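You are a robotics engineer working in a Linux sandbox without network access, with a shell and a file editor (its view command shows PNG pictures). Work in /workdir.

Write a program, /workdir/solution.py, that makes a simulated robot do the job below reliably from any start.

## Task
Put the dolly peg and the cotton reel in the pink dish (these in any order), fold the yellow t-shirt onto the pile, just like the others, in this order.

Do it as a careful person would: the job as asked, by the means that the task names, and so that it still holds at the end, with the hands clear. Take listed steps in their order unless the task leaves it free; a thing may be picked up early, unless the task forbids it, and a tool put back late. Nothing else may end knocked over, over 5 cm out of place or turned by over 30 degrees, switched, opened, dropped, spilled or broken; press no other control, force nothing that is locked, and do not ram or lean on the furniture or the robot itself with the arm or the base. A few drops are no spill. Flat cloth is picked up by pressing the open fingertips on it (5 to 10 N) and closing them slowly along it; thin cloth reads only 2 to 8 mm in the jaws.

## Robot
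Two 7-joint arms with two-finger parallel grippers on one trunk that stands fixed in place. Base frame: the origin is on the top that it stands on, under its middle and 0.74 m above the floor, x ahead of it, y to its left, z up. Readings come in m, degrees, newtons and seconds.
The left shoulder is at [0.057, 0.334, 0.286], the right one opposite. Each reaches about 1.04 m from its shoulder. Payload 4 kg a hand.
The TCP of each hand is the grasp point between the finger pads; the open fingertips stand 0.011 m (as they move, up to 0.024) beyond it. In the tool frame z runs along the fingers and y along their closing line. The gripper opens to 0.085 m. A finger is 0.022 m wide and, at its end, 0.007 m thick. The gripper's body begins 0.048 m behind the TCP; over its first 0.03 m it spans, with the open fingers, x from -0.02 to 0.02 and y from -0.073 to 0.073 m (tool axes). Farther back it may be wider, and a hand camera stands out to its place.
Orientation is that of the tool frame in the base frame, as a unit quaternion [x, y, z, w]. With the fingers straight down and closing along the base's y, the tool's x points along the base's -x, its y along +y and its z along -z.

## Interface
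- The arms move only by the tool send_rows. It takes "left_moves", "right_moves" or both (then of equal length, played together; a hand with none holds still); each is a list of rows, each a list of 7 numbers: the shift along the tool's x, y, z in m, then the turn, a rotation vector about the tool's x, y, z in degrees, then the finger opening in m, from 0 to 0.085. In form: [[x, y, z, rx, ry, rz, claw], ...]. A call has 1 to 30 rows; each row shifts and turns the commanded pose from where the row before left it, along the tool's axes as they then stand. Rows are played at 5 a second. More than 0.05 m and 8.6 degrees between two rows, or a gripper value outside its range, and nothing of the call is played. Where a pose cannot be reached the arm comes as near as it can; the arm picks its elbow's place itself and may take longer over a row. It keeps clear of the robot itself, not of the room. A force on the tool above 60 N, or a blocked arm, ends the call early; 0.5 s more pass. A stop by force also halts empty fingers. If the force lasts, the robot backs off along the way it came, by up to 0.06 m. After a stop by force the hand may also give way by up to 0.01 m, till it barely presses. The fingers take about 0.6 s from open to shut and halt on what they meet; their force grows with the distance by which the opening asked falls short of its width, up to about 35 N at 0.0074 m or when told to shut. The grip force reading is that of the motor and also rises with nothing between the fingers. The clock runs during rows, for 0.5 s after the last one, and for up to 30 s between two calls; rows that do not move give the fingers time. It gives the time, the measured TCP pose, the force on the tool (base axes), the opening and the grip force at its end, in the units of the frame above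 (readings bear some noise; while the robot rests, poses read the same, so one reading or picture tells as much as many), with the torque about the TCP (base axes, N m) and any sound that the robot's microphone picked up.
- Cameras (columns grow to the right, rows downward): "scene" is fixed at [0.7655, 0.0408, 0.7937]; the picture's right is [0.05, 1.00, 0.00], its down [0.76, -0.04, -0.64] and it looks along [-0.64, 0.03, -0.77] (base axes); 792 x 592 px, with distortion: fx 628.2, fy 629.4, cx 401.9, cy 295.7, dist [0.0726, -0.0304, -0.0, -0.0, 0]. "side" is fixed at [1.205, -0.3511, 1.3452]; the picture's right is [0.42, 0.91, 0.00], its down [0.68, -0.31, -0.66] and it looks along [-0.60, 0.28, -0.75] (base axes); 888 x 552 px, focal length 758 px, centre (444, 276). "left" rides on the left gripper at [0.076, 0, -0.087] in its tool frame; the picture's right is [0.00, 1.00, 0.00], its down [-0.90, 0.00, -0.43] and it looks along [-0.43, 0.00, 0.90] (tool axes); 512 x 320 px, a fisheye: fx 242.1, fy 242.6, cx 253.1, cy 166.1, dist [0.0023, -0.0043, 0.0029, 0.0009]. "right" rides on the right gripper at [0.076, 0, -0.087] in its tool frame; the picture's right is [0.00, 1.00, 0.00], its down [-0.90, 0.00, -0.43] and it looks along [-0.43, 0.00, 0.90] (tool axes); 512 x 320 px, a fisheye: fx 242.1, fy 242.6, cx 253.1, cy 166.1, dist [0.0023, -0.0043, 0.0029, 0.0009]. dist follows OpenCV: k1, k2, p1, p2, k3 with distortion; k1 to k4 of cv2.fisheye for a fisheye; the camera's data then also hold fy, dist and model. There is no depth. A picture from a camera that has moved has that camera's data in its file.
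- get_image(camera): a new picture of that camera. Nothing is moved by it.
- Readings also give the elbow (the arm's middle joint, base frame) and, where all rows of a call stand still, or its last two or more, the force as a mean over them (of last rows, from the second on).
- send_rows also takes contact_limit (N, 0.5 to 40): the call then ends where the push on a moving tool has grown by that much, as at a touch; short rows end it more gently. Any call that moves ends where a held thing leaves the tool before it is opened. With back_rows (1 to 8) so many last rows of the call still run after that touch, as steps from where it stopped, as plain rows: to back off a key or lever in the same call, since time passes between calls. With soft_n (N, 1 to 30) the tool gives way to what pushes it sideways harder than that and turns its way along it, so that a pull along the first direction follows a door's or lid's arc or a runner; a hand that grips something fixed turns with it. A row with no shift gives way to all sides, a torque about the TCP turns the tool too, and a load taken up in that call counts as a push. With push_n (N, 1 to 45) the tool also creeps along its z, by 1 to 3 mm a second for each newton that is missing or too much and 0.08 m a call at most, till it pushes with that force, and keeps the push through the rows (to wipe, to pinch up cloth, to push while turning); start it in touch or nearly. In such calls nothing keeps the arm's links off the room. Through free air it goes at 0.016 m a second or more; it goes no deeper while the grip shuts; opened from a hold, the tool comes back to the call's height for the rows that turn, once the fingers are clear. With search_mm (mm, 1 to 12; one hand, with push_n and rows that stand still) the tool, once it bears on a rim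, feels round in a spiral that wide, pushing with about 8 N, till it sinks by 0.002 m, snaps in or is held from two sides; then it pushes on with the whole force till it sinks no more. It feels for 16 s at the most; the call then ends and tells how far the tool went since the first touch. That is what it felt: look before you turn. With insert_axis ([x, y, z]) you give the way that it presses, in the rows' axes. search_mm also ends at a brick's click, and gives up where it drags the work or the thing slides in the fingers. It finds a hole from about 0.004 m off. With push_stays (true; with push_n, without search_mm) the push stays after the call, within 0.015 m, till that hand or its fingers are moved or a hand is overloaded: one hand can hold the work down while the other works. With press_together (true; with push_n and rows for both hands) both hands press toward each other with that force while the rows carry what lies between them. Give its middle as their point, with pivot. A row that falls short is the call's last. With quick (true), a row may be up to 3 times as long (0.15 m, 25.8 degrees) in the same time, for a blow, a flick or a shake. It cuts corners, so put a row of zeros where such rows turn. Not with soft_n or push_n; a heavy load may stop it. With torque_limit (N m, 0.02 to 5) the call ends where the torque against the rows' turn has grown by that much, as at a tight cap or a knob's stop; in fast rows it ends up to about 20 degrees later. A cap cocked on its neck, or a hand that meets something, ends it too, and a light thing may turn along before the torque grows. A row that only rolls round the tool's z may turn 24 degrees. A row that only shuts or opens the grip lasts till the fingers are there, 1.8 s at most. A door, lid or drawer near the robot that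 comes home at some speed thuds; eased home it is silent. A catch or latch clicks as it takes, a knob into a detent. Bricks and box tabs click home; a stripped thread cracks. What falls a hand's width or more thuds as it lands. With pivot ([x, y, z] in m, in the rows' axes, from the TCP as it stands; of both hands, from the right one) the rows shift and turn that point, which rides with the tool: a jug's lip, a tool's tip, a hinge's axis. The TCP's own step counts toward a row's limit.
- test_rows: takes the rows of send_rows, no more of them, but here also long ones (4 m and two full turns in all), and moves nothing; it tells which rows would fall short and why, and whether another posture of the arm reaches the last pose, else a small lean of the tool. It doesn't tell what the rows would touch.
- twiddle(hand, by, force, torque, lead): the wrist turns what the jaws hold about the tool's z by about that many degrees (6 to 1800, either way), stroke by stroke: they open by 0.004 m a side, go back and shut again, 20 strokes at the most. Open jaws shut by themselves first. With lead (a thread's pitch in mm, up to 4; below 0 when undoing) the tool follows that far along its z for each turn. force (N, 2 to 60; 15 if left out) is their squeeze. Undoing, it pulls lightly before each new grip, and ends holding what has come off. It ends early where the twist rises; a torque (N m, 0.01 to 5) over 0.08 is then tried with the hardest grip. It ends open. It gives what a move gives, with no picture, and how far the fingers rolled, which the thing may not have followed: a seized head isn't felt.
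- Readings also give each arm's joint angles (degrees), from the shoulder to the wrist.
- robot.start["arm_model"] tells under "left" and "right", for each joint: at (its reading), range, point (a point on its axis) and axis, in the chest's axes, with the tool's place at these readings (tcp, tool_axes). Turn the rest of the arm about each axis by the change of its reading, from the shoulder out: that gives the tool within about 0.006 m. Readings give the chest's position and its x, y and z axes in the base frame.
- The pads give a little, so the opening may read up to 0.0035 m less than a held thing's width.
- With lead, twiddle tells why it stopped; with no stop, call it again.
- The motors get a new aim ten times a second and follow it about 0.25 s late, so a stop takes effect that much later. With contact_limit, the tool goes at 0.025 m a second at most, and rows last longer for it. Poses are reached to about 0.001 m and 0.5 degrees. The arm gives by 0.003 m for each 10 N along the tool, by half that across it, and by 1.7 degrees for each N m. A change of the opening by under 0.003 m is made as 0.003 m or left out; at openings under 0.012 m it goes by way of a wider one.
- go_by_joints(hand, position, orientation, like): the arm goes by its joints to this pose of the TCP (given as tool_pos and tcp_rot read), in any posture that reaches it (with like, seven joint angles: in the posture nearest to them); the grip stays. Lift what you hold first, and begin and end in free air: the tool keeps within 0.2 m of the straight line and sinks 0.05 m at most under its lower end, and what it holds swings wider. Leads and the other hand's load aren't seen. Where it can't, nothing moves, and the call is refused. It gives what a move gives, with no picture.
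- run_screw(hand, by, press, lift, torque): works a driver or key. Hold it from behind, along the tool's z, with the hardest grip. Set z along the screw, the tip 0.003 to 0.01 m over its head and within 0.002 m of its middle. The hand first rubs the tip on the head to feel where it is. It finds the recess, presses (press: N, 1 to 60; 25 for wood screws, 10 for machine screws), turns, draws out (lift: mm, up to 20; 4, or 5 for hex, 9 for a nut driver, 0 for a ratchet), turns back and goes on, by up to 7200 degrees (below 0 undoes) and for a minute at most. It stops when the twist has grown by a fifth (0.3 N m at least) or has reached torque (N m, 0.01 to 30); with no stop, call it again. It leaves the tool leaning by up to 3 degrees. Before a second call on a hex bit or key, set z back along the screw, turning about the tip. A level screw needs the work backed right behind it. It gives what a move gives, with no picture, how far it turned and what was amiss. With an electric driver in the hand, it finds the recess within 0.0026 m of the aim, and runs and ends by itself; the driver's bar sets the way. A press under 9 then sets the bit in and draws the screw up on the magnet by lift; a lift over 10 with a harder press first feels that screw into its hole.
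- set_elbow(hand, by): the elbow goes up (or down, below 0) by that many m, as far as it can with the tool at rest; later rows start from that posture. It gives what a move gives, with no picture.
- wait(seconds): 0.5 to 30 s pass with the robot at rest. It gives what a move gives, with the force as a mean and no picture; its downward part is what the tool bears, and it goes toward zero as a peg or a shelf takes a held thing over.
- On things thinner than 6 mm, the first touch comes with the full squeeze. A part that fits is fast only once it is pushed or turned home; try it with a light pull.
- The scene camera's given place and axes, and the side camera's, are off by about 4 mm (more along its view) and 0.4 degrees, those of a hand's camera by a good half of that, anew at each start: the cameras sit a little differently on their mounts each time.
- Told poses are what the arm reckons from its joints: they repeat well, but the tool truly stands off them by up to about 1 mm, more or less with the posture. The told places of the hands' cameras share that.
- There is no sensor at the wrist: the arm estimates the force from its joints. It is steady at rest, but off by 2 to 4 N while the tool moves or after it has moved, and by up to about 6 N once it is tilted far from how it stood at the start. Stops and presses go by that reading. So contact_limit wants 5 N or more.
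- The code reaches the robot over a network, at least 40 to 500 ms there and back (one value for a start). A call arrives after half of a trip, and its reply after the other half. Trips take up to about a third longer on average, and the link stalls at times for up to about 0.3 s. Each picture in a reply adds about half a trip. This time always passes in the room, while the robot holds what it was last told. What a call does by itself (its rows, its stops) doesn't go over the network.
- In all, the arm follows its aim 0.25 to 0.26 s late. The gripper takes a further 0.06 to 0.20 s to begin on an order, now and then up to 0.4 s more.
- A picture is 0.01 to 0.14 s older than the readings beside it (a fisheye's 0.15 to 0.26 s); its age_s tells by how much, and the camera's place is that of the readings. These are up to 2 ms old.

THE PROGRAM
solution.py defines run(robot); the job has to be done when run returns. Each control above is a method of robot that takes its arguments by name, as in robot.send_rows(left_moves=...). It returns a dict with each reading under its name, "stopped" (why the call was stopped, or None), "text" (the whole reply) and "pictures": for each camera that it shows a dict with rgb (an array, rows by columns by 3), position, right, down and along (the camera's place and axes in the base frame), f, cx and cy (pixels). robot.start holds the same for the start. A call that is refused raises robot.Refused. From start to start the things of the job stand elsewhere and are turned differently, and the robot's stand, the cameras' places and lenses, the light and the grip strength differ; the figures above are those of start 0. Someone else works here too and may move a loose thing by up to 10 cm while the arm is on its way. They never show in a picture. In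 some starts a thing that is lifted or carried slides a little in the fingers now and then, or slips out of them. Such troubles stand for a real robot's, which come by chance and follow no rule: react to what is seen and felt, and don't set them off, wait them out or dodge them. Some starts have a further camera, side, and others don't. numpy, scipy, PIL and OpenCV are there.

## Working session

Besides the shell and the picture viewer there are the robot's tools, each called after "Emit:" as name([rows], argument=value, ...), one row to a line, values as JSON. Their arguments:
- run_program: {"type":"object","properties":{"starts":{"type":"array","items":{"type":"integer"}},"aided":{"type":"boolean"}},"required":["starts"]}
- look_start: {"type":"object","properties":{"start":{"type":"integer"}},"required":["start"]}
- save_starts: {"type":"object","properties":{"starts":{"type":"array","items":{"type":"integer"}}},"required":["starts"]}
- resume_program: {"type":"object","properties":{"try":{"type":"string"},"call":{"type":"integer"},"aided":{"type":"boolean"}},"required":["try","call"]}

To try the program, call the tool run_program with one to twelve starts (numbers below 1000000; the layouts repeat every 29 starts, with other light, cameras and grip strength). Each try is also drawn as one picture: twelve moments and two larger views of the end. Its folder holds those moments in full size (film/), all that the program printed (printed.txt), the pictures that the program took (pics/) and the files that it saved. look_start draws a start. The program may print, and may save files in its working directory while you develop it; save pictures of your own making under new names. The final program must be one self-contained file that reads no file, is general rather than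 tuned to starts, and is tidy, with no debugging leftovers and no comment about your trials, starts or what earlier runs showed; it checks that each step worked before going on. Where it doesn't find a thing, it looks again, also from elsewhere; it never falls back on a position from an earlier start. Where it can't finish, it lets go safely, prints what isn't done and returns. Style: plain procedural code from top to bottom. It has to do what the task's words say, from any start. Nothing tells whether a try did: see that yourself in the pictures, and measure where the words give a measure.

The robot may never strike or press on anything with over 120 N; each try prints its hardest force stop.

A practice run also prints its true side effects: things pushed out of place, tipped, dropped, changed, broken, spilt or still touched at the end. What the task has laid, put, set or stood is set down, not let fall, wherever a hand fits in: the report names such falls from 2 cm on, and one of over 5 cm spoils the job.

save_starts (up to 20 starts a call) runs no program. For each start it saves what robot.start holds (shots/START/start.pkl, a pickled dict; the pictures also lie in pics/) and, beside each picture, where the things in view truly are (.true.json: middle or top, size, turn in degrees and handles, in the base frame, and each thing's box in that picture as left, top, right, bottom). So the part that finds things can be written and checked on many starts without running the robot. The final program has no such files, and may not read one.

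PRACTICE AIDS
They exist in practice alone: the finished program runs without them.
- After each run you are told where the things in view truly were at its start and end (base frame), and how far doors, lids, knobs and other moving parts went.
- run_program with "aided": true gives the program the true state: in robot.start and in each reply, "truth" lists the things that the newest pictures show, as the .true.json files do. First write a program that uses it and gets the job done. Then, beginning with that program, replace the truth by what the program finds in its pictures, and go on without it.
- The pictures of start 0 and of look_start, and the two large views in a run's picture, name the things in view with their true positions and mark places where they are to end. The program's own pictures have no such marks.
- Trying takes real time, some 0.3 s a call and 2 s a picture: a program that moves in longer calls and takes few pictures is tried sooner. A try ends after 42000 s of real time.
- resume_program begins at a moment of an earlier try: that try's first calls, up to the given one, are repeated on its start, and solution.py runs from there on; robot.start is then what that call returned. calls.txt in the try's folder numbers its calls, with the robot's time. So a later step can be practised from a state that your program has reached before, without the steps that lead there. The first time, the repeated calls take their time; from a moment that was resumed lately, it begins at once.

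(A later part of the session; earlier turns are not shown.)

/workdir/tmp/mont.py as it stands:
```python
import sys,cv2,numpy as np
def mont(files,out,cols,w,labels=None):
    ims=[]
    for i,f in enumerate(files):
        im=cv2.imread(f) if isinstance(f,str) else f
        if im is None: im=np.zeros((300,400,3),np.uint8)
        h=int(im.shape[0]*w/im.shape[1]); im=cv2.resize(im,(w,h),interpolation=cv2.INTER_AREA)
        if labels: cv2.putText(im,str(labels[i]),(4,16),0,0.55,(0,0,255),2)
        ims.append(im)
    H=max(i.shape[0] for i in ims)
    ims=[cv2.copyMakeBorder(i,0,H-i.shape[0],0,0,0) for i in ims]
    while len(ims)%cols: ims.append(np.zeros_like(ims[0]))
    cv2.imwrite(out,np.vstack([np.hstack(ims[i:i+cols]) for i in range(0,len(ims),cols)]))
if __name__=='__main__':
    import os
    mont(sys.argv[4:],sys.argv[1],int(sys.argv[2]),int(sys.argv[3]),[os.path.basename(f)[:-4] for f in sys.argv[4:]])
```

View /workdir/tmp/a.png

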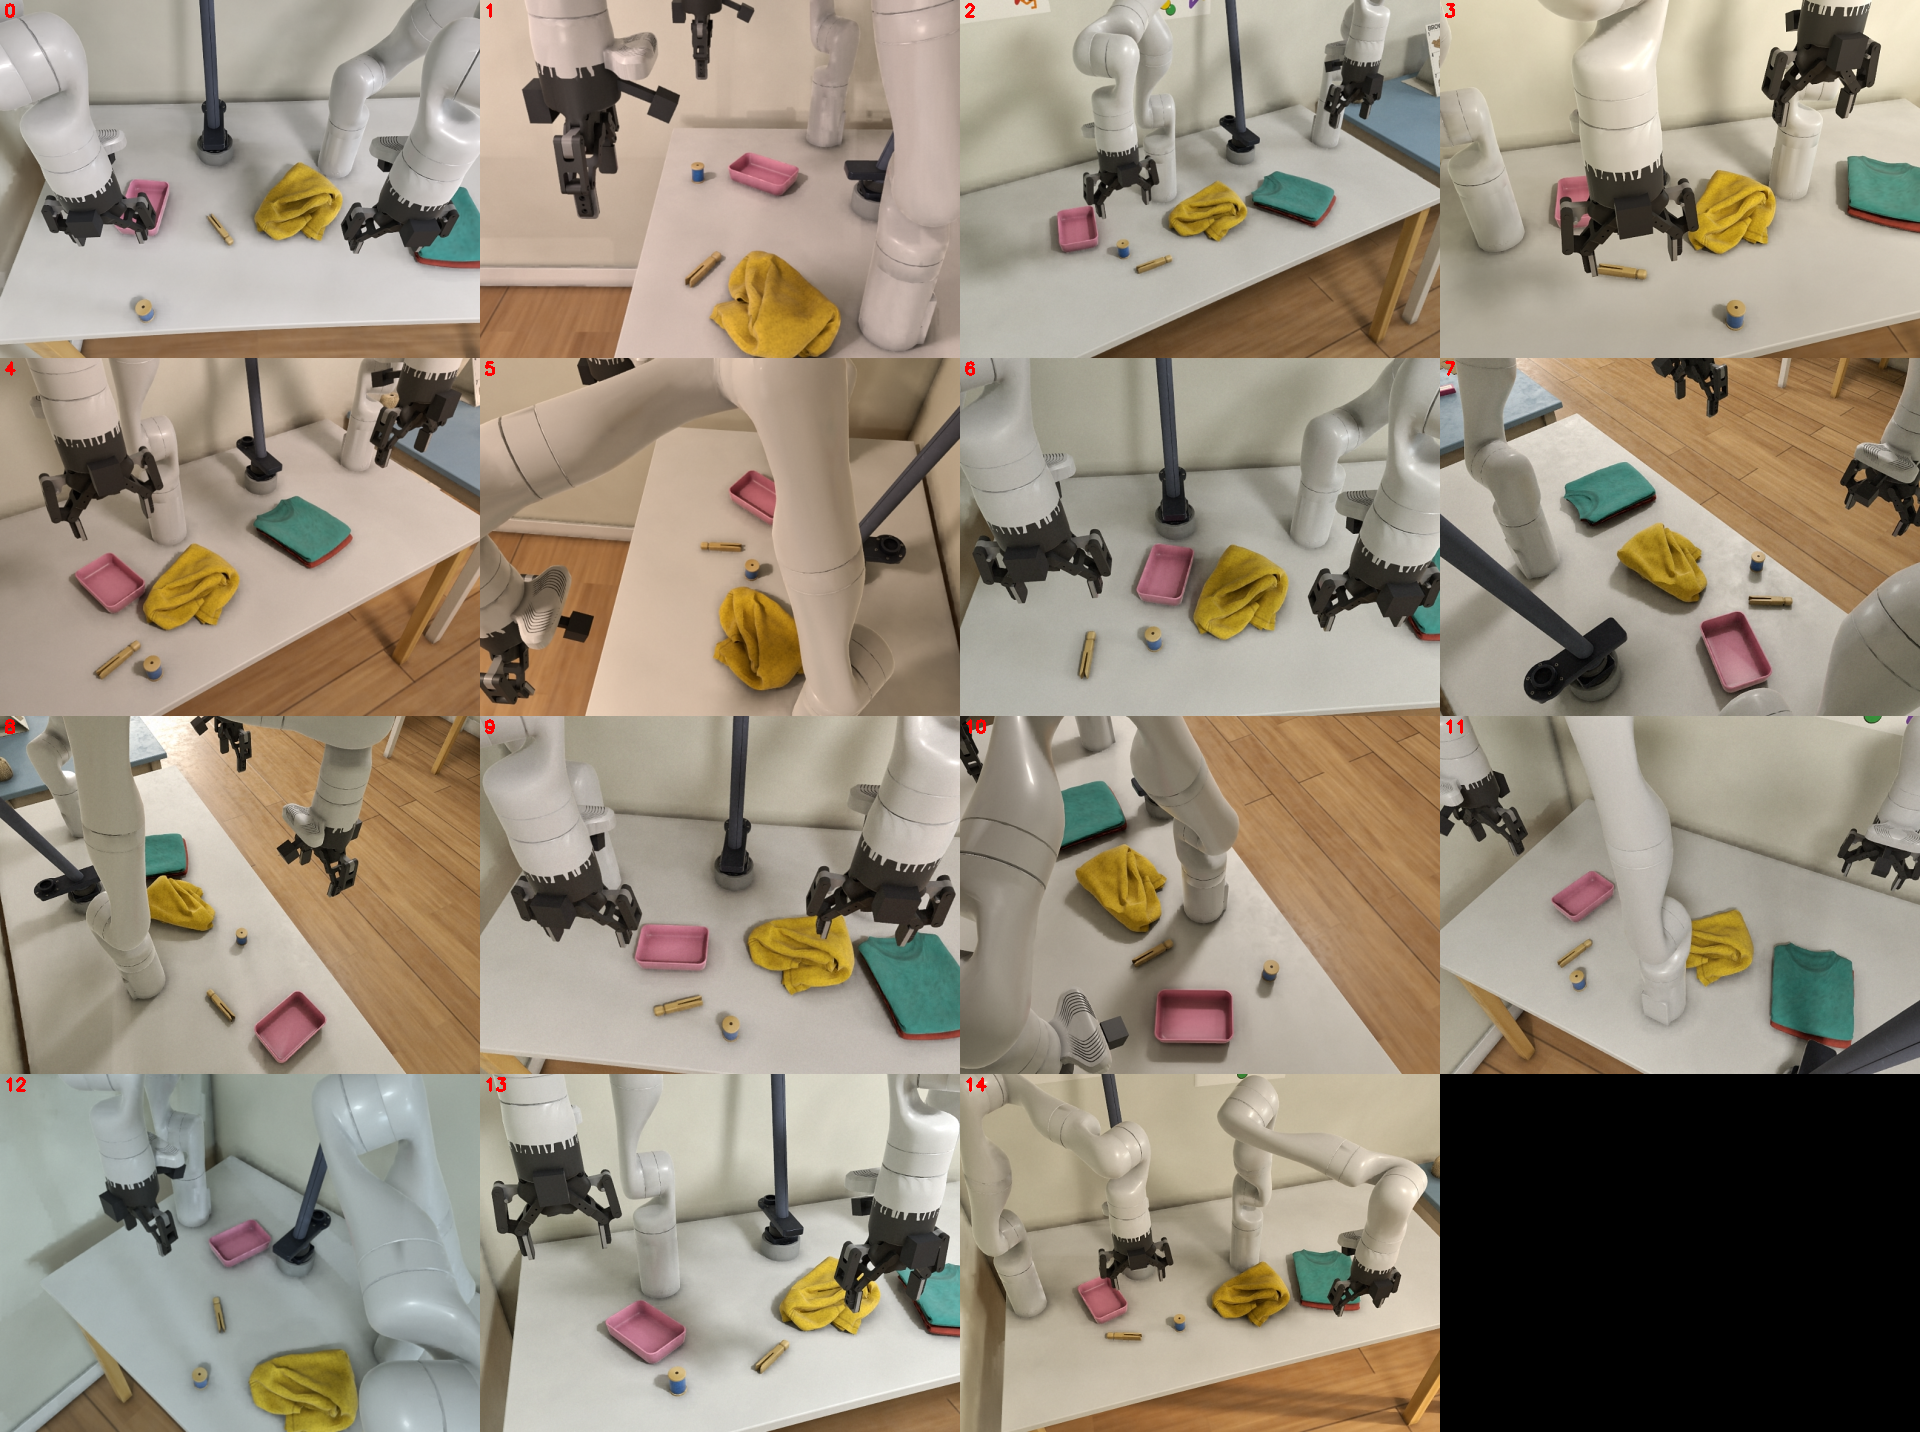

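View /workdir/tmp/b.png

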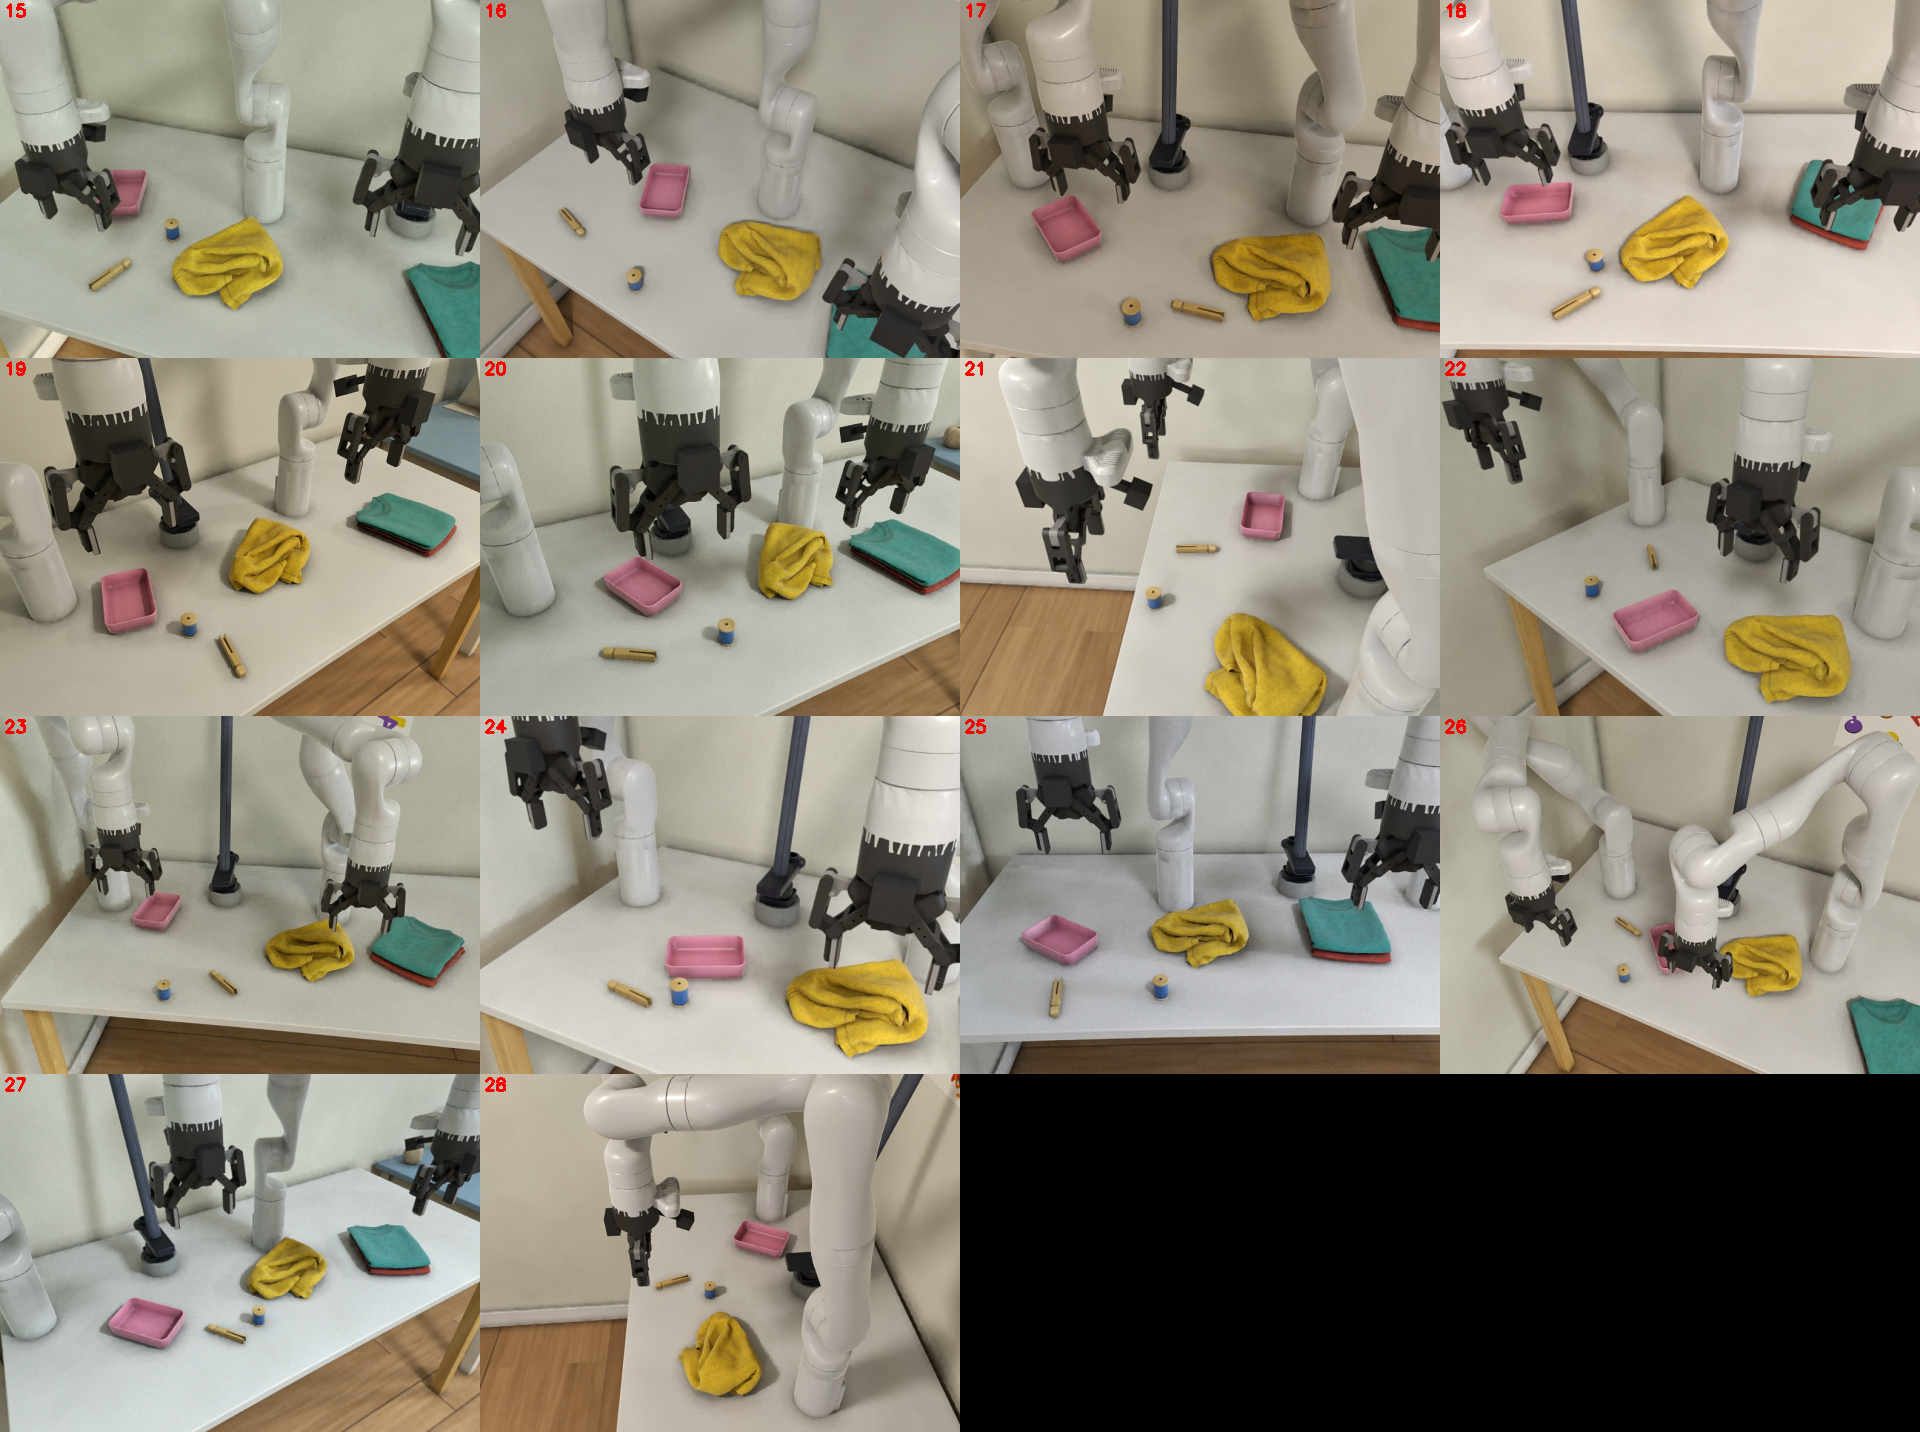

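```bash
cd /workdir; python3 -c "
import sys; sys.path.insert(0,'tmp')
from mont import mont
mont([f'shots/{i}/pics/000_side.png' for i in [1,2,3,5,8,10,11,15,22]],'tmp/a.png',3,640,[1,2,3,5,8,10,11,15,22])
import json,glob,pickle,numpy as np
np.set_printoptions(precision=3,suppress=True,linewidth=200)
for i in range(29):
    T={}
    for f in glob.glob(f'shots/{i}/pics/*.true.json'):
        for t in json.load(open(f))['things']: T[t['name']]=t
    t=T['yellow t-shirt']
    c=np.array(t['centre']); n=np.array(t['neck'])-c
    a=np.arctan2(n[1],n[0]); R=np.array([[np.cos(a),np.sin(a),0],[-np.sin(a),np.cos(a),0],[0,0,1]])
    print(i,round(np.degrees(a)),((np.array(t['own_corners'])-c)@R.T).ravel(),R@n)
"; cat shots/0/pics/000_side.true.json
```

```text
0 -84 [-0.006  0.037 -0.028  0.049  0.055 -0.028  0.008  0.054 -0.007  0.016 -0.03  -0.029] [ 0.072  0.    -0.027]
1 -102 [-0.005  0.036 -0.028  0.05   0.054 -0.028  0.008  0.054 -0.007  0.017 -0.03  -0.029] [ 0.073 -0.    -0.027]
2 -122 [-0.006  0.036 -0.028  0.049  0.055 -0.028  0.007  0.054 -0.007  0.015 -0.03  -0.029] [ 0.072 -0.    -0.027]
3 -78 [-0.005  0.037 -0.028  0.05   0.055 -0.028  0.008  0.054 -0.007  0.016 -0.03  -0.029] [ 0.073  0.    -0.027]
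4 -105 [-0.007  0.036 -0.028  0.049  0.055 -0.028  0.007  0.054 -0.007  0.017 -0.031 -0.029] [ 0.072  0.    -0.027]
5 -83 [-0.006  0.036 -0.028  0.05   0.055 -0.028  0.009  0.054 -0.007  0.016 -0.03  -0.029] [ 0.073 -0.    -0.027]
6 -73 [-0.006  0.036 -0.028  0.05   0.055 -0.028  0.008  0.055 -0.007  0.016 -0.03  -0.029] [ 0.072 -0.    -0.027]
7 -118 [-0.005  0.036 -0.028  0.05   0.055 -0.028  0.008  0.054 -0.007  0.017 -0.03  -0.029] [ 0.072  0.    -0.027]
8 -83 [-0.005  0.037 -0.028  0.05   0.055 -0.028  0.009  0.054 -0.007  0.016 -0.03  -0.029] [ 0.073 -0.    -0.027]
9 -121 [-0.005  0.036 -0.028  0.05   0.054 -0.028  0.009  0.054 -0.007  0.016 -0.03  -0.029] [ 0.072 -0.    -0.027]
10 66 [-0.006  0.037 -0.028  0.05   0.055 -0.028  0.008  0.054 -0.007  0.016 -0.03  -0.029] [ 0.072  0.    -0.027]
11 90 [-0.006  0.036 -0.028  0.049  0.055 -0.028  0.008  0.054 -0.007  0.016 -0.03  -0.029] [ 0.072  0.    -0.027]
12 -84 [-0.006  0.037 -0.028  0.049  0.055 -0.028  0.008  0.054 -0.007  0.016 -0.03  -0.029] [ 0.071 -0.    -0.027]
13 -103 [-0.005  0.037 -0.028  0.05   0.054 -0.028  0.008  0.054 -0.007  0.016 -0.03  -0.029] [ 0.073  0.    -0.027]
14 -114 [-0.005  0.037 -0.028  0.05   0.055 -0.028  0.009  0.054 -0.007  0.016 -0.03  -0.029] [ 0.072 -0.    -0.027]
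15 -83 [-0.005  0.037 -0.028  0.05   0.055 -0.028  0.008  0.054 -0.007  0.016 -0.03  -0.029] [ 0.073 -0.    -0.027]
16 -117 [-0.006  0.036 -0.028  0.05   0.055 -0.028  0.008  0.054 -0.007  0.016 -0.03  -0.029] [ 0.072  0.    -0.027]
17 -121 [-0.005  0.036 -0.028  0.05   0.054 -0.028  0.009  0.054 -0.007  0.016 -0.03  -0.029] [ 0.072  0.    -0.027]
18 -89 [-0.006  0.036 -0.028  0.05   0.054 -0.028  0.008  0.054 -0.007  0.016 -0.03  -0.029] [ 0.072  0.    -0.027]
19 -97 [-0.006  0.037 -0.028  0.05   0.055 -0.028  0.008  0.054 -0.007  0.016 -0.03  -0.029] [ 0.072 -0.    -0.027]
20 -81 [-0.006  0.036 -0.028  0.05   0.055 -0.028  0.007  0.054 -0.007  0.017 -0.03  -0.029] [ 0.072  0.    -0.027]
21 -90 [-0.007  0.036 -0.028  0.049  0.055 -0.028  0.007  0.054 -0.007  0.016 -0.03  -0.029] [ 0.072 -0.    -0.027]
22 -97 [-0.006  0.037 -0.028  0.05   0.055 -0.028  0.008  0.054 -0.007  0.016 -0.03  -0.029] [ 0.073  0.    -0.027]
23 -107 [-0.006  0.037 -0.028  0.05   0.055 -0.028  0.008  0.055 -0.007  0.015 -0.03  -0.029] [ 0.072  0.    -0.027]
24 -104 [-0.006  0.037 -0.028  0.049  0.055 -0.028  0.007  0.054 -0.007  0.017 -0.03  -0.029] [ 0.072  0.    -0.027]
25 -119 [-0.006  0.037 -0.028  0.05   0.055 -0.028  0.007  0.054 -0.007  0.017 -0.03  -0.029] [ 0.072 -0.    -0.027]
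26 -105 [-0.007  0.036 -0.028  0.049  0.055 -0.028  0.008  0.054 -0.007  0.016 -0.031 -0.029] [ 0.072 -0.    -0.027]
27 -111 [-0.006  0.036 -0.028  0.05   0.055 -0.028  0.008  0.054 -0.007  0.017 -0.03  -0.029] [ 0.073  0.    -0.027]
28 -117 [-0.006  0.036 -0.028  0.05   0.055 -0.028  0.008  0.054 -0.007  0.015 -0.03  -0.029] [ 0.072  0.    -0.027]
{"time_s": 0.0, "things": [{"name": "dolly peg", "centre": [0.262, 0.011, 0.008], "size": [0.096, 0.016, 0.016], "yaw": -147.0, "tilt": 0, "foot_top_z": [0.0, 0.016], "box": [395, 325, 432, 347]}, {"name": "dolly dish", "top": [0.196, -0.175, 0.004], "size": [0.086, 0.136], "yaw": 81.0}, {"name": "cotton reel", "centre": [0.456, -0.14, 0.021], "size": [0.032, 0.032, 0.042], "yaw": 151.0, "tilt": 0, "foot_top_z": [0.0, 0.042], "box": [373, 415, 390, 439]}, {"name": "yellow t-shirt", "centre": [0.195, 0.216, 0.03], "corners": [[0.096, 0.219, 0.05], [0.24, 0.095, 0.018], [0.299, 0.249, 0.002], [0.201, 0.315, 0.035]], "top_z": 0.078, "own_corners": [[0.231, 0.226, 0.002], [0.255, 0.173, 0.002], [0.25, 0.214, 0.023], [0.167, 0.197, 0.001]], "lies_open": 0.21, "neck": [0.203, 0.144, 0.003], "box": [443, 241, 523, 327]}, {"name": "pink dish", "centre": [0.196, -0.175, 0.018], "size": [0.1, 0.15, 0.035], "yaw": 81.0, "tilt": 0, "foot_top_z": [0.0, 0.035], "box": [295, 305, 350, 371]}, {"name": "folded teal t-shirt", "centre": [0.263, 0.537, 0.031], "size": [0.189, 0.229, 0.021], "yaw": 88.0, "tilt": 0, "foot_top_z": [0.021, 0.042], "box": [565, 221, 670, 297]}, {"name": "folded red t-shirt", "centre": [0.264, 0.548, 0.01], "size": [0.189, 0.229, 0.021], "yaw": 85.0, "tilt": 0, "foot_top_z": [-0.002, 0.022], "box": [585, 268, 670, 303]}]}
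```

View /workdir/tmp/a.png

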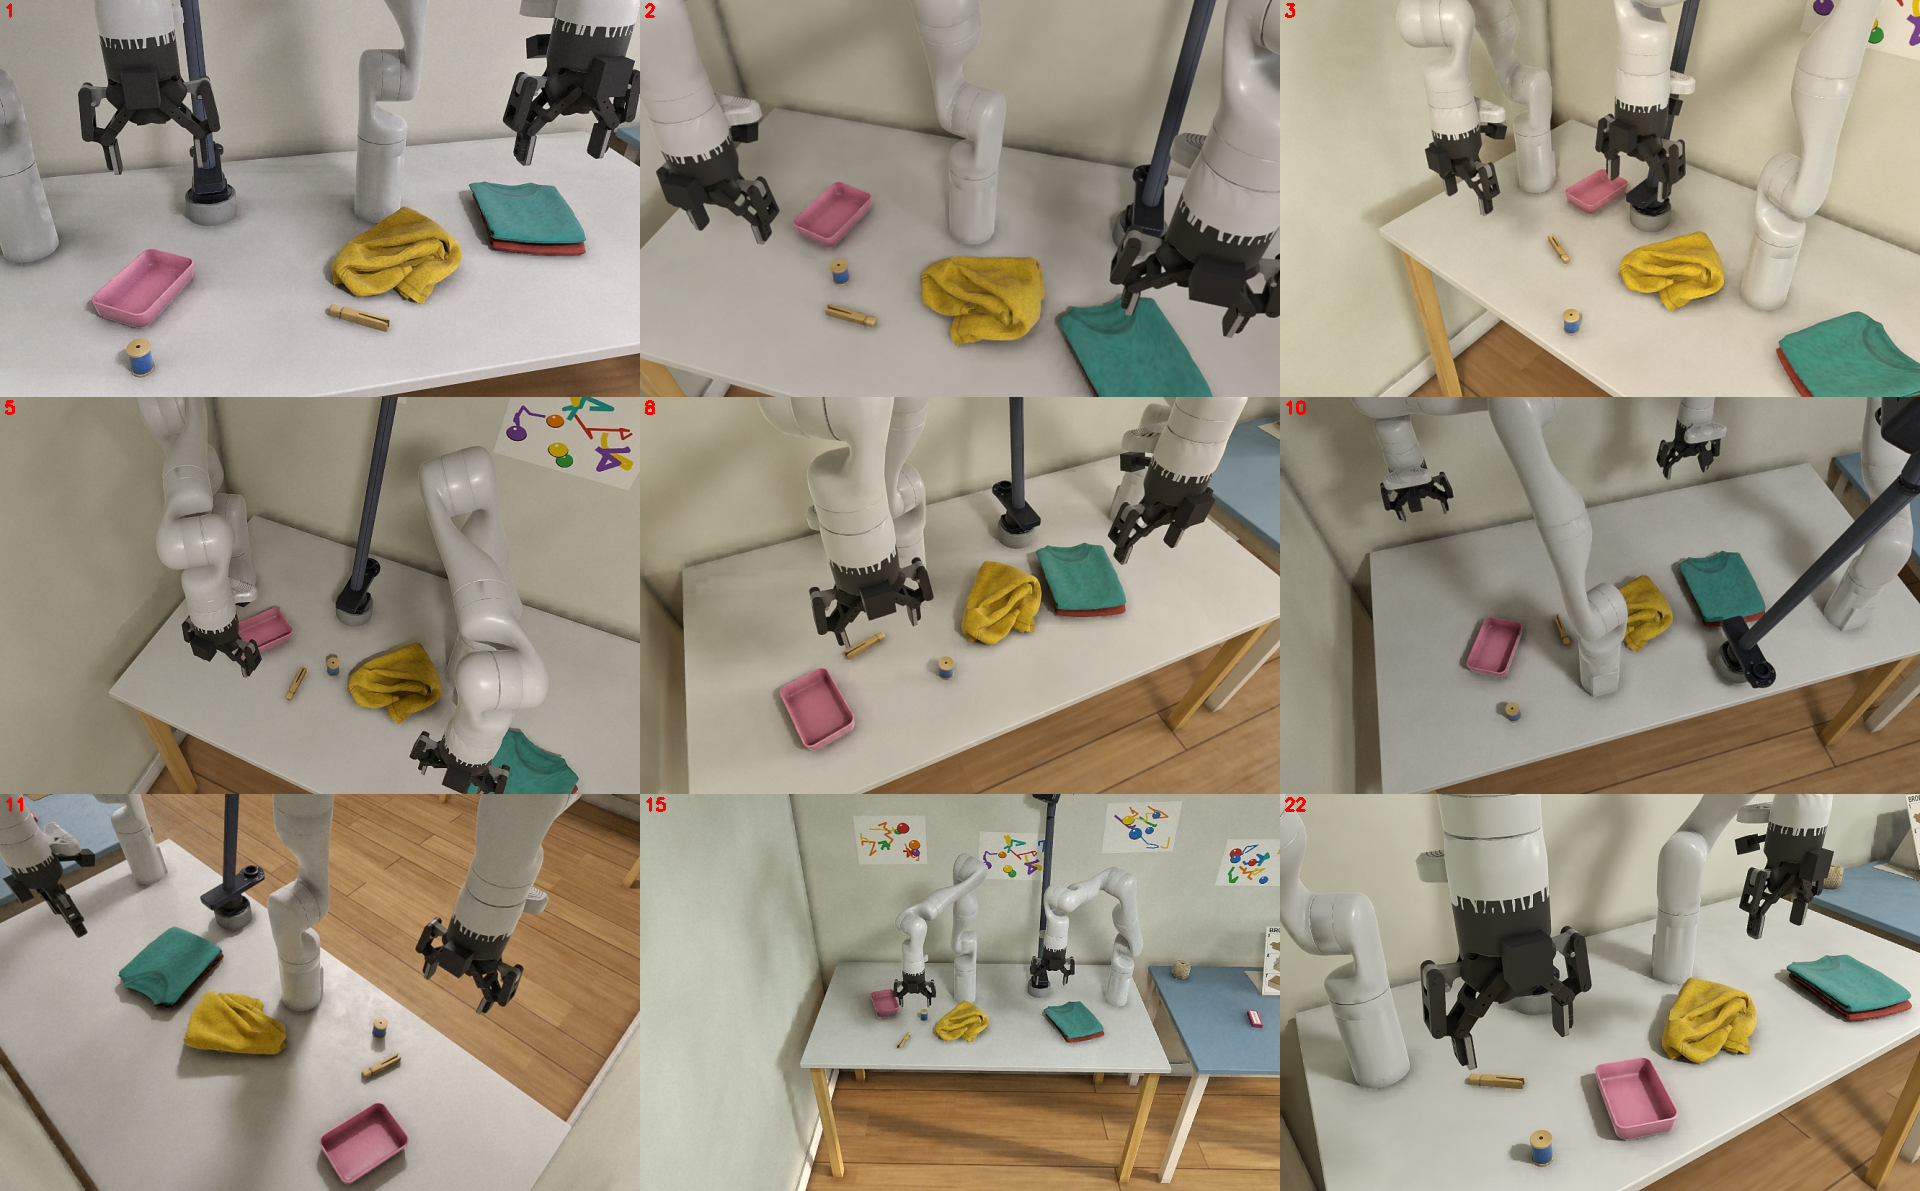

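```bash
cd /workdir; cat > tmp/lib0.py <<'E'
import time, numpy as np, cv2
from scipy.spatial.transform import Rotation as Rot, Slerp
np.set_printoptions(precision=3,suppress=True,linewidth=200)
HANDS=('left','right')
S={}
def note(r):
    if 'left_tool_pos' in r: S['r']=r
    return r
def pose(h):
    r=S['r']; return np.array(r[h+'_tool_pos'],float), Rot.from_quat(r[h+'_tcp_rot'])
DOWN=Rot.from_quat([0,1,0,0])
def down(yaw=0,pitch=0,roll=0):
    # yaw about base z, pitch about tool y (positive: fingers toward tool +x), roll about tool x
    return Rot.from_euler('z',yaw,degrees=True)*DOWN*Rot.from_euler('y',pitch,degrees=True)*Rot.from_euler('x',roll,degrees=True)
def rows_from(p,R,path):
    rows=[]
    for q,Q,g in path:
        rows.append([*map(float,R.inv().apply(q-p)),*map(float,np.degrees((R.inv()*Q).as_rotvec())),float(np.clip(g,0,.085))])
        p,R=q,Q
    return rows
def play(robot,paths,**kw):
    n=len(next(iter(paths.values())))
    for i in range(0,n,30):
        a={h+'_moves':rows_from(*pose(h),paths[h][i:i+30]) for h in paths}
        r=note(robot.send_rows(**a,**kw))
        if r['stopped']: print('STOP',r['stopped']); break
    for h in paths: S['g'][h]=paths[h][-1][2]
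    return r
def move(robot,step=.04,turn=7,n=1,**kw):
    T={h:kw.pop(h) for h in HANDS if h in kw}
    for h,(q,Q,g) in T.items():
        p,R=pose(h); q=p if q is None else np.array(q,float); Q=R if Q is None else Q; g=S['g'][h] if g is None else g
        T[h]=(p,R,q,Q,g)
        n=max(n,int(np.ceil(np.linalg.norm(q-p)/step)),int(np.ceil(np.degrees((R.inv()*Q).magnitude())/turn)))
    paths={h:[(p+(q-p)*k/n,R*Rot.from_rotvec((R.inv()*Q).as_rotvec()*k/n),g) for k in range(1,n+1)] for h,(p,R,q,Q,g) in T.items()}
    return play(robot,paths,**kw)
def init(robot):
    note(robot.start); S['g']={h:(robot.start[h+'_opening'] if robot.start[h+'_opening']>0.012 else 0) for h in HANDS}; S['t0']=time.time()
def shirt(r=None):
    r=r or S['r']
    for t in r.get('truth',[]) if isinstance(r.get('truth'),list) else r.get('truth',{}).get('things',[]):
        if 'yellow' in t['name']: return t
def say(tag):
    r=S['r']
    print(tag,'t=%.1f real=%.0f'%(r['time'],time.time()-S['t0']),*[f"{h[0]}: p{r[h+'_tool_pos']} F{r[h+'_force']} o{r[h+'_opening']} g{r[h+'_finger_force']}" for h in HANDS],flush=True)
E
cat tmp/lib0.py > solution.py; cat >> solution.py <<'E'
def run(robot):
    import os
    init(robot); print(os.getcwd(), os.listdir('.'), os.cpu_count())
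    print(robot.start.keys()); print(robot.start.get('truth'))
    r=move(robot,left=([.30,.33,.3],down(0,25),None),right=([.20,0.03,.22],down(0,25),None)); say('view')
    print(r['text']); print(r.keys(), r['pictures'].keys())
    r=robot.get_image(camera='right'); print(r.keys(), r['text'], r.get('truth')); say('img')
    r=robot.get_image(camera='left'); say('img')
    r=move(robot,right=([.23,0.03,.12],down(0),.05)); say('above')
    r=move(robot,right=([.23,0.03,.03],down(0),.05),step=.02); say('down')
    r=move(robot,right=(None,None,0),n=3); say('shut')
    r=move(robot,right=([.32,0.0,.55],None,0)); say('lift')
    print(r.get('truth'))
    for c in ('scene','side','left'): r=robot.get_image(camera=c); say(c)
    print(r.get('truth'))
E
```

```text
(no output)
```

Emit:
run_program(starts=[13], aided=true)

```text
start 13: the program ran to its end; ended at 12 s after 10 calls; force stops 0; side effects: none; picture: runs/003_start13/film.png
truly, at the start (base frame, m): dolly peg middle [0.356, -0.163, 0.008], turned -58.0 degrees; dolly dish top [0.225, -0.389, 0.004], turned 121.0 degrees; cotton reel middle [0.376, -0.356, 0.021], turned 53.0 degrees; yellow t-shirt middle [0.234, 0.029, 0.03], its own corners (two of the hem, then the upper outer ends) [[0.271, 0.026, 0.002], [0.276, -0.032, 0.002], [0.285, 0.009, 0.023], [0.201, 0.02, 0.001]], the middle of its top edge [0.218, -0.042, 0.003], 21% lying open; pink dish middle [0.225, -0.389, 0.018], turned 121.0 degrees
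truly, at the end (base frame, m): dolly peg middle [0.356, -0.163, 0.008], turned -58.0 degrees; dolly dish top [0.225, -0.389, 0.004], turned 121.0 degrees; cotton reel middle [0.376, -0.356, 0.021], turned 53.0 degrees; yellow t-shirt middle [0.234, 0.029, 0.03], its own corners (two of the hem, then the upper outer ends) [[0.271, 0.026, 0.002], [0.276, -0.032, 0.002], [0.285, 0.009, 0.023], [0.201, 0.02, 0.001]], the middle of its top edge [0.218, -0.042, 0.003], 21% lying open; folded teal t-shirt middle [0.303, 0.272, 0.031], turned 75.0 degrees; folded red t-shirt middle [0.307, 0.281, 0.01], turned 73.0 degrees
2, 0.0159, 0.2653] F[-0.8, -0.1, -1.6] o0.0 g25.4
[{'name': 'dolly peg', 'centre': [0.356, -0.163, 0.008], 'size': [0.096, 0.016, 0.016], 'yaw': -58.0, 'tilt': 0, 'foot_top_z': [0.0, 0.016]}, {'name': 'dolly dish', 'top': [0.225, -0.389, 0.004], 'size': [0.086, 0.136], 'yaw': 121.0}, {'name': 'cotton reel', 'centre': [0.376, -0.356, 0.021], 'size': [0.032, 0.032, 0.042], 'yaw': 53.0, 'tilt': 0, 'foot_top_z': [0.0, 0.042]}, {'name': 'yellow t-shirt', 'centre': [0.234, 0.029, 0.03], 'corners': [[0.141, 0.064, 0.05], [0.237, -0.1, 0.018], [0.343, 0.026, 0.002], [0.272, 0.12, 0.035]], 'top_z': 0.078, 'own_corners': [[0.271, 0.026, 0.002], [0.276, -0.032, 0.002], [0.285, 0.009, 0.023], [0.201, 0.02, 0.001]], 'lies_open': 0.21, 'neck': [0.218, -0.042, 0.003]}, {'name': 'folded teal t-shirt', 'centre': [0.303, 0.272, 0.031], 'size': [0.189, 0.229, 0.021], 'yaw': 75.0, 'tilt': 0, 'foot_top_z': [0.021, 0.042]}, {'name': 'folded red t-shirt', 'centre': [0.307, 0.281, 0.01], 'size': [0.189, 0.229, 0.021], 'yaw': 73.0, 'tilt': 0, 'foot_top_z': [-0.002, 0.022]}]
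scene t=11.0 real=36 l: p[0.2996, 0.3294, 0.2999] F[1.2, 0.3, 0.8] o0.0852 g0.0 r: p[0.2432, 0.0159, 0.2653] F[-0.8, -0.1, -1.6] o0.0 g25.4
side t=11.0 real=37 l: p[0.2996, 0.3294, 0.2999] F[1.2, 0.3, 0.8] o0.0852 g0.0 r: p[0.2432, 0.0159, 0.2653] F[-0.8, -0.1, -1.6] o0.0 g25.4
left t=11.0 real=39 l: p[0.2996, 0.3294, 0.2999] F[1.2, 0.3, 0.8] o0.0852 g0.0 r: p[0.2432, 0.0159, 0.2653] F[-0.8, -0.1, -1.6] o0.0 g25.4
[{'name': 'dolly peg', 'centre': [0.356, -0.163, 0.008], 'size': [0.096, 0.016, 0.016], 'yaw': -58.0, 'tilt': 0, 'foot_top_z': [0.0, 0.016]}, {'name': 'dolly dish', 'top': [0.225, -0.389, 0.004], 'size': [0.086, 0.136], 'yaw': 121.0}, {'name': 'cotton reel', 'centre': [0.376, -0.356, 0.021], 'size': [0.032, 0.032, 0.042], 'yaw': 53.0, 'tilt': 0, 'foot_top_z': [0.0, 0.042]}, {'name': 'yellow t-shirt', 'centre': [0.234, 0.029, 0.03], 'corners': [[0.141, 0.064, 0.05], [0.237, -0.1, 0.018], [0.343, 0.026, 0.002], [0.272, 0.12, 0.035]], 'top_z': 0.078, 'own_corners': [[0.271, 0.026, 0.002], [0.276, -0.032, 0.002], [0.285, 0.009, 0.023], [0.201, 0.02, 0.001]], 'lies_open': 0.21, 'neck': [0.218, -0.042, 0.003]}, {'name': 'folded teal t-shirt', 'centre': [0.303, 0.272, 0.031], 'size': [0.189, 0.229, 0.021], 'yaw': 75.0, 'tilt': 0, 'foot_top_z': [0.021, 0.042]}, {'name': 'folded red t-shirt', 'centre': [0.307, 0.281, 0.01], 'size': [0.189, 0.229, 0.021], 'yaw': 73.0, 'tilt': 0, 'foot_top_z': [-0.002, 0.022]}]
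```

```bash
cd /workdir; ls -R runs/003_start13 | head -80; cut -c1-600 runs/003_start13/printed.txt; cat runs/003_start13/calls.txt | cut -c1-300
```

```text
runs/003_start13:
calls.txt
film
film.png
pics
printed.txt
solution.py

runs/003_start13/film:
00_0s.png
01_0s.png
02_6s.png
03_6s.png
04_6s.png
05_11s.png
06_11s.png
07_11s.png
08_11s.png
09_11s.png
10_12s.png
11_12s.png

runs/003_start13/pics:
000_left.json
000_left.png
000_right.json
000_right.png
000_scene.json
000_scene.png
000_side.json
000_side.png
003_right.json
003_right.png
004_left.json
004_left.png
010_scene.json
010_scene.png
011_side.json
011_side.png
012_left.json
012_left.png
/workdir/runs/003_start13 ['.link', 'solution.py', 'printed.txt', 'pics'] 2
dict_keys(['stopped', 'text', 'time', 'left_tool_pos', 'left_tcp_rot', 'left_force', 'left_ft_torque', 'left_opening', 'left_finger_force', 'left_joint angles', 'left_elbow', 'right_tool_pos', 'right_tcp_rot', 'right_force', 'right_ft_torque', 'right_opening', 'right_finger_force', 'right_joint angles', 'right_elbow', 'chest position', 'chest axes', 'truth', 'pictures', 'arm_model'])
[{'name': 'dolly peg', 'centre': [0.356, -0.163, 0.008], 'size': [0.096, 0.016, 0.016], 'yaw': -58.0, 'tilt': 0, 'foot_top_z': [0.0, 0.016]}, {'name': 'dolly dish', 'top': [0.225, -0.389, 0.004], 'size': [0.086, 0.136], 'yaw': 121.0}, {'name': 'cotton reel', 'centre': [0.376, -0.356, 0.021], 'size': [0.032, 0.032, 0.042], 'yaw': 53.0, 'tilt': 0, 'foot_top_z': [0.0, 0.042]}, {'name': 'yellow t-shirt', 'centre': [0.234, 0.029, 0.03], 'corners': [[0.141, 0.064, 0.05], [0.237, -0.1, 0.018], [0.343, 0.026, 0.002], [0.272, 0.12, 0.035]], 'top_z': 0.078, 'own_corners': [[0.271, 0.026, 0.002], [0.276,
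view t=5.7 real=16 l: p[0.2996, 0.3294, 0.2999] F[1.1, 0.2, 0.8] o0.0852 g0.1 r: p[0.2048, 0.0175, 0.2211] F[-0.7, -0.5, 0.4] o0.0852 g0.1
time: 5.7
left_tool_pos: [0.2996, 0.3294, 0.2999]
left_tcp_rot: [0.001, 0.976, -0.001, -0.216]
left_force: [1.1, 0.2, 0.8]
left_ft_torque: [-0.22, -0.14, 0.13]
left_opening: 0.0852
left_finger_force: 0.1
left_joint angles: [-17.5, 12.1, -21.1, 100.7, 2.5, 92.9, 175.5]
left_elbow: [0.1398, 0.361, 0.6979]
right_tool_pos: [0.2048, 0.0175, 0.2211]
right_tcp_rot: [-0.003, 0.978, 0.001, -0.21]
right_force: [-0.7, -0.5, 0.4]
right_ft_torque: [0.1, -0.28, -0.06]
right_opening: 0.0852
right_finger_force: 0.1
right_joint angles: [98.4, 59.8, 98.9, 99.1, -57.0, 117.3, -175.2]
right_elbow: [0.0189, 0.035, 0.4921]
right hand out of reach, approached as far as the arm can: row 15 (row 15: joint 6, 7 at its end (1 is at the shoulder); short by 0.014 m and 1.0 degrees)
left joints allow a turn about the tool's z of: [0.0, -360.0]
right joints allow a turn about the tool's z of: [0.0, -360.0]
chest position: [0.0001, -0.0, 0.2859]
chest axes: [[1.0, 0.0001, 0.0], [-0.0001, 1.0, 0.0], [0.0, 0.0, 1.0]]
dict_keys(['stopped', 'text', 'time', 'left_tool_pos', 'left_tcp_rot', 'left_force', 'left_ft_torque', 'left_opening', 'left_finger_force', 'left_joint angles', 'left_elbow', 'right_tool_pos', 'right_tcp_rot', 'right_force', 'right_ft_torque', 'right_opening', 'right_finger_force', 'right_joint angles', 'right_elbow', 'right hand out of reach, approached as far as the arm can', "left joints allow a turn about the tool's z of", "right joints allow a turn about the tool's z of", 'chest position', 'chest axes', 'truth', 'pictures']) dict_keys([])
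dict_keys(['stopped', 'text', 'taken', 'truth', 'pictures']) taken [{'name': 'dolly peg', 'centre': [0.356, -0.163, 0.008], 'size': [0.096, 0.016, 0.016], 'yaw': -58.0, 'tilt': 0, 'foot_top_z': [0.0, 0.016]}, {'name': 'dolly dish', 'top': [0.225, -0.389, 0.004], 'size': [0.086, 0.136], 'yaw': 121.0}, {'name': 'cotton reel', 'centre': [0.376, -0.356, 0.021], 'size': [0.032, 0.032, 0.042], 'yaw': 53.0, 'tilt': 0, 'foot_top_z': [0.0, 0.042]}, {'name': 'yellow t-shirt', 'centre': [0.234, 0.029, 0.03], 'corners': [[0.141, 0.064, 0.05], [0.237, -0.1, 0.018], [0.343, 0.026, 0.002], [0.272, 0.12, 0.03
img t=5.7 real=18 l: p[0.2996, 0.3294, 0.2999] F[1.1, 0.2, 0.8] o0.0852 g0.1 r: p[0.2048, 0.0175, 0.2211] F[-0.7, -0.5, 0.4] o0.0852 g0.1
img t=5.7 real=20 l: p[0.2996, 0.3294, 0.2999] F[1.1, 0.2, 0.8] o0.0852 g0.1 r: p[0.2048, 0.0175, 0.2211] F[-0.7, -0.5, 0.4] o0.0852 g0.1
above t=7.1 real=23 l: p[0.2995, 0.3295, 0.2998] F[1.2, 0.1, 0.9] o0.0852 g0.0 r: p[0.2174, 0.0228, 0.173] F[0.2, 0.0, 0.6] o0.0503 g0.1
down t=8.0 real=26 l: p[0.2996, 0.3295, 0.2999] F[1.3, 0.2, 0.6] o0.0852 g0.1 r: p[0.2175, 0.0229, 0.1709] F[0.2, -0.4, 1.3] o0.05 g0.1
shut t=9.8 real=30 l: p[0.2996, 0.3295, 0.2999] F[1.2, 0.0, 0.9] o0.0852 g0.1 r: p[0.2171, 0.0229, 0.1707] F[-0.1, -0.3, 1.2] o0.0 g25.7
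lift t=11.0 real=34 l: p[0.2996, 0.3294, 0.2999] F[1.2, 0.3, 0.8] o0.0852 g0.0 r: p[0.2432, 0.0159, 0.2653] F[-0.8, -0.1, -1.6] o0.0 g25.4
[{'name': 'dolly peg', 'centre': [0.356, -0.163, 0.008], 'size': [0.096, 0.016, 0.016], 'yaw': -58.0, 'tilt': 0, 'foot_top_z': [0.0, 0.016]}, {'name': 'dolly dish', 'top': [0.225, -0.389, 0.004], 'size': [0.086, 0.136], 'yaw': 121.0}, {'name': 'cotton reel', 'centre': [0.376, -0.356, 0.021], 'size': [0.032, 0.032, 0.042], 'yaw': 53.0, 'tilt': 0, 'foot_top_z': [0.0, 0.042]}, {'name': 'yellow t-shirt', 'centre': [0.234, 0.029, 0.03], 'corners': [[0.141, 0.064, 0.05], [0.237, -0.1, 0.018], [0.343, 0.026, 0.002], [0.272, 0.12, 0.035]], 'top_z': 0.078, 'own_corners': [[0.271, 0.026, 0.002], [0.276,
scene t=11.0 real=36 l: p[0.2996, 0.3294, 0.2999] F[1.2, 0.3, 0.8] o0.0852 g0.0 r: p[0.2432, 0.0159, 0.2653] F[-0.8, -0.1, -1.6] o0.0 g25.4
side t=11.0 real=37 l: p[0.2996, 0.3294, 0.2999] F[1.2, 0.3, 0.8] o0.0852 g0.0 r: p[0.2432, 0.0159, 0.2653] F[-0.8, -0.1, -1.6] o0.0 g25.4
left t=11.0 real=39 l: p[0.2996, 0.3294, 0.2999] F[1.2, 0.3, 0.8] o0.0852 g0.0 r: p[0.2432, 0.0159, 0.2653] F[-0.8, -0.1, -1.6] o0.0 g25.4
[{'name': 'dolly peg', 'centre': [0.356, -0.163, 0.008], 'size': [0.096, 0.016, 0.016], 'yaw': -58.0, 'tilt': 0, 'foot_top_z': [0.0, 0.016]}, {'name': 'dolly dish', 'top': [0.225, -0.389, 0.004], 'size': [0.086, 0.136], 'yaw': 121.0}, {'name': 'cotton reel', 'centre': [0.376, -0.356, 0.021], 'size': [0.032, 0.032, 0.042], 'yaw': 53.0, 'tilt': 0, 'foot_top_z': [0.0, 0.042]}, {'name': 'yellow t-shirt', 'centre': [0.234, 0.029, 0.03], 'corners': [[0.141, 0.064, 0.05], [0.237, -0.1, 0.018], [0.343, 0.026, 0.002], [0.272, 0.12, 0.035]], 'top_z': 0.078, 'own_corners': [[0.271, 0.026, 0.002], [0.276,
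1 5.7 s send_rows
2 5.7 s get_image
3 5.8 s get_image
4 7.1 s send_rows
5 8.0 s send_rows
6 9.8 s send_rows
7 11.0 s send_rows
8 11.1 s get_image
9 11.2 s get_image
10 11.5 s get_image
```

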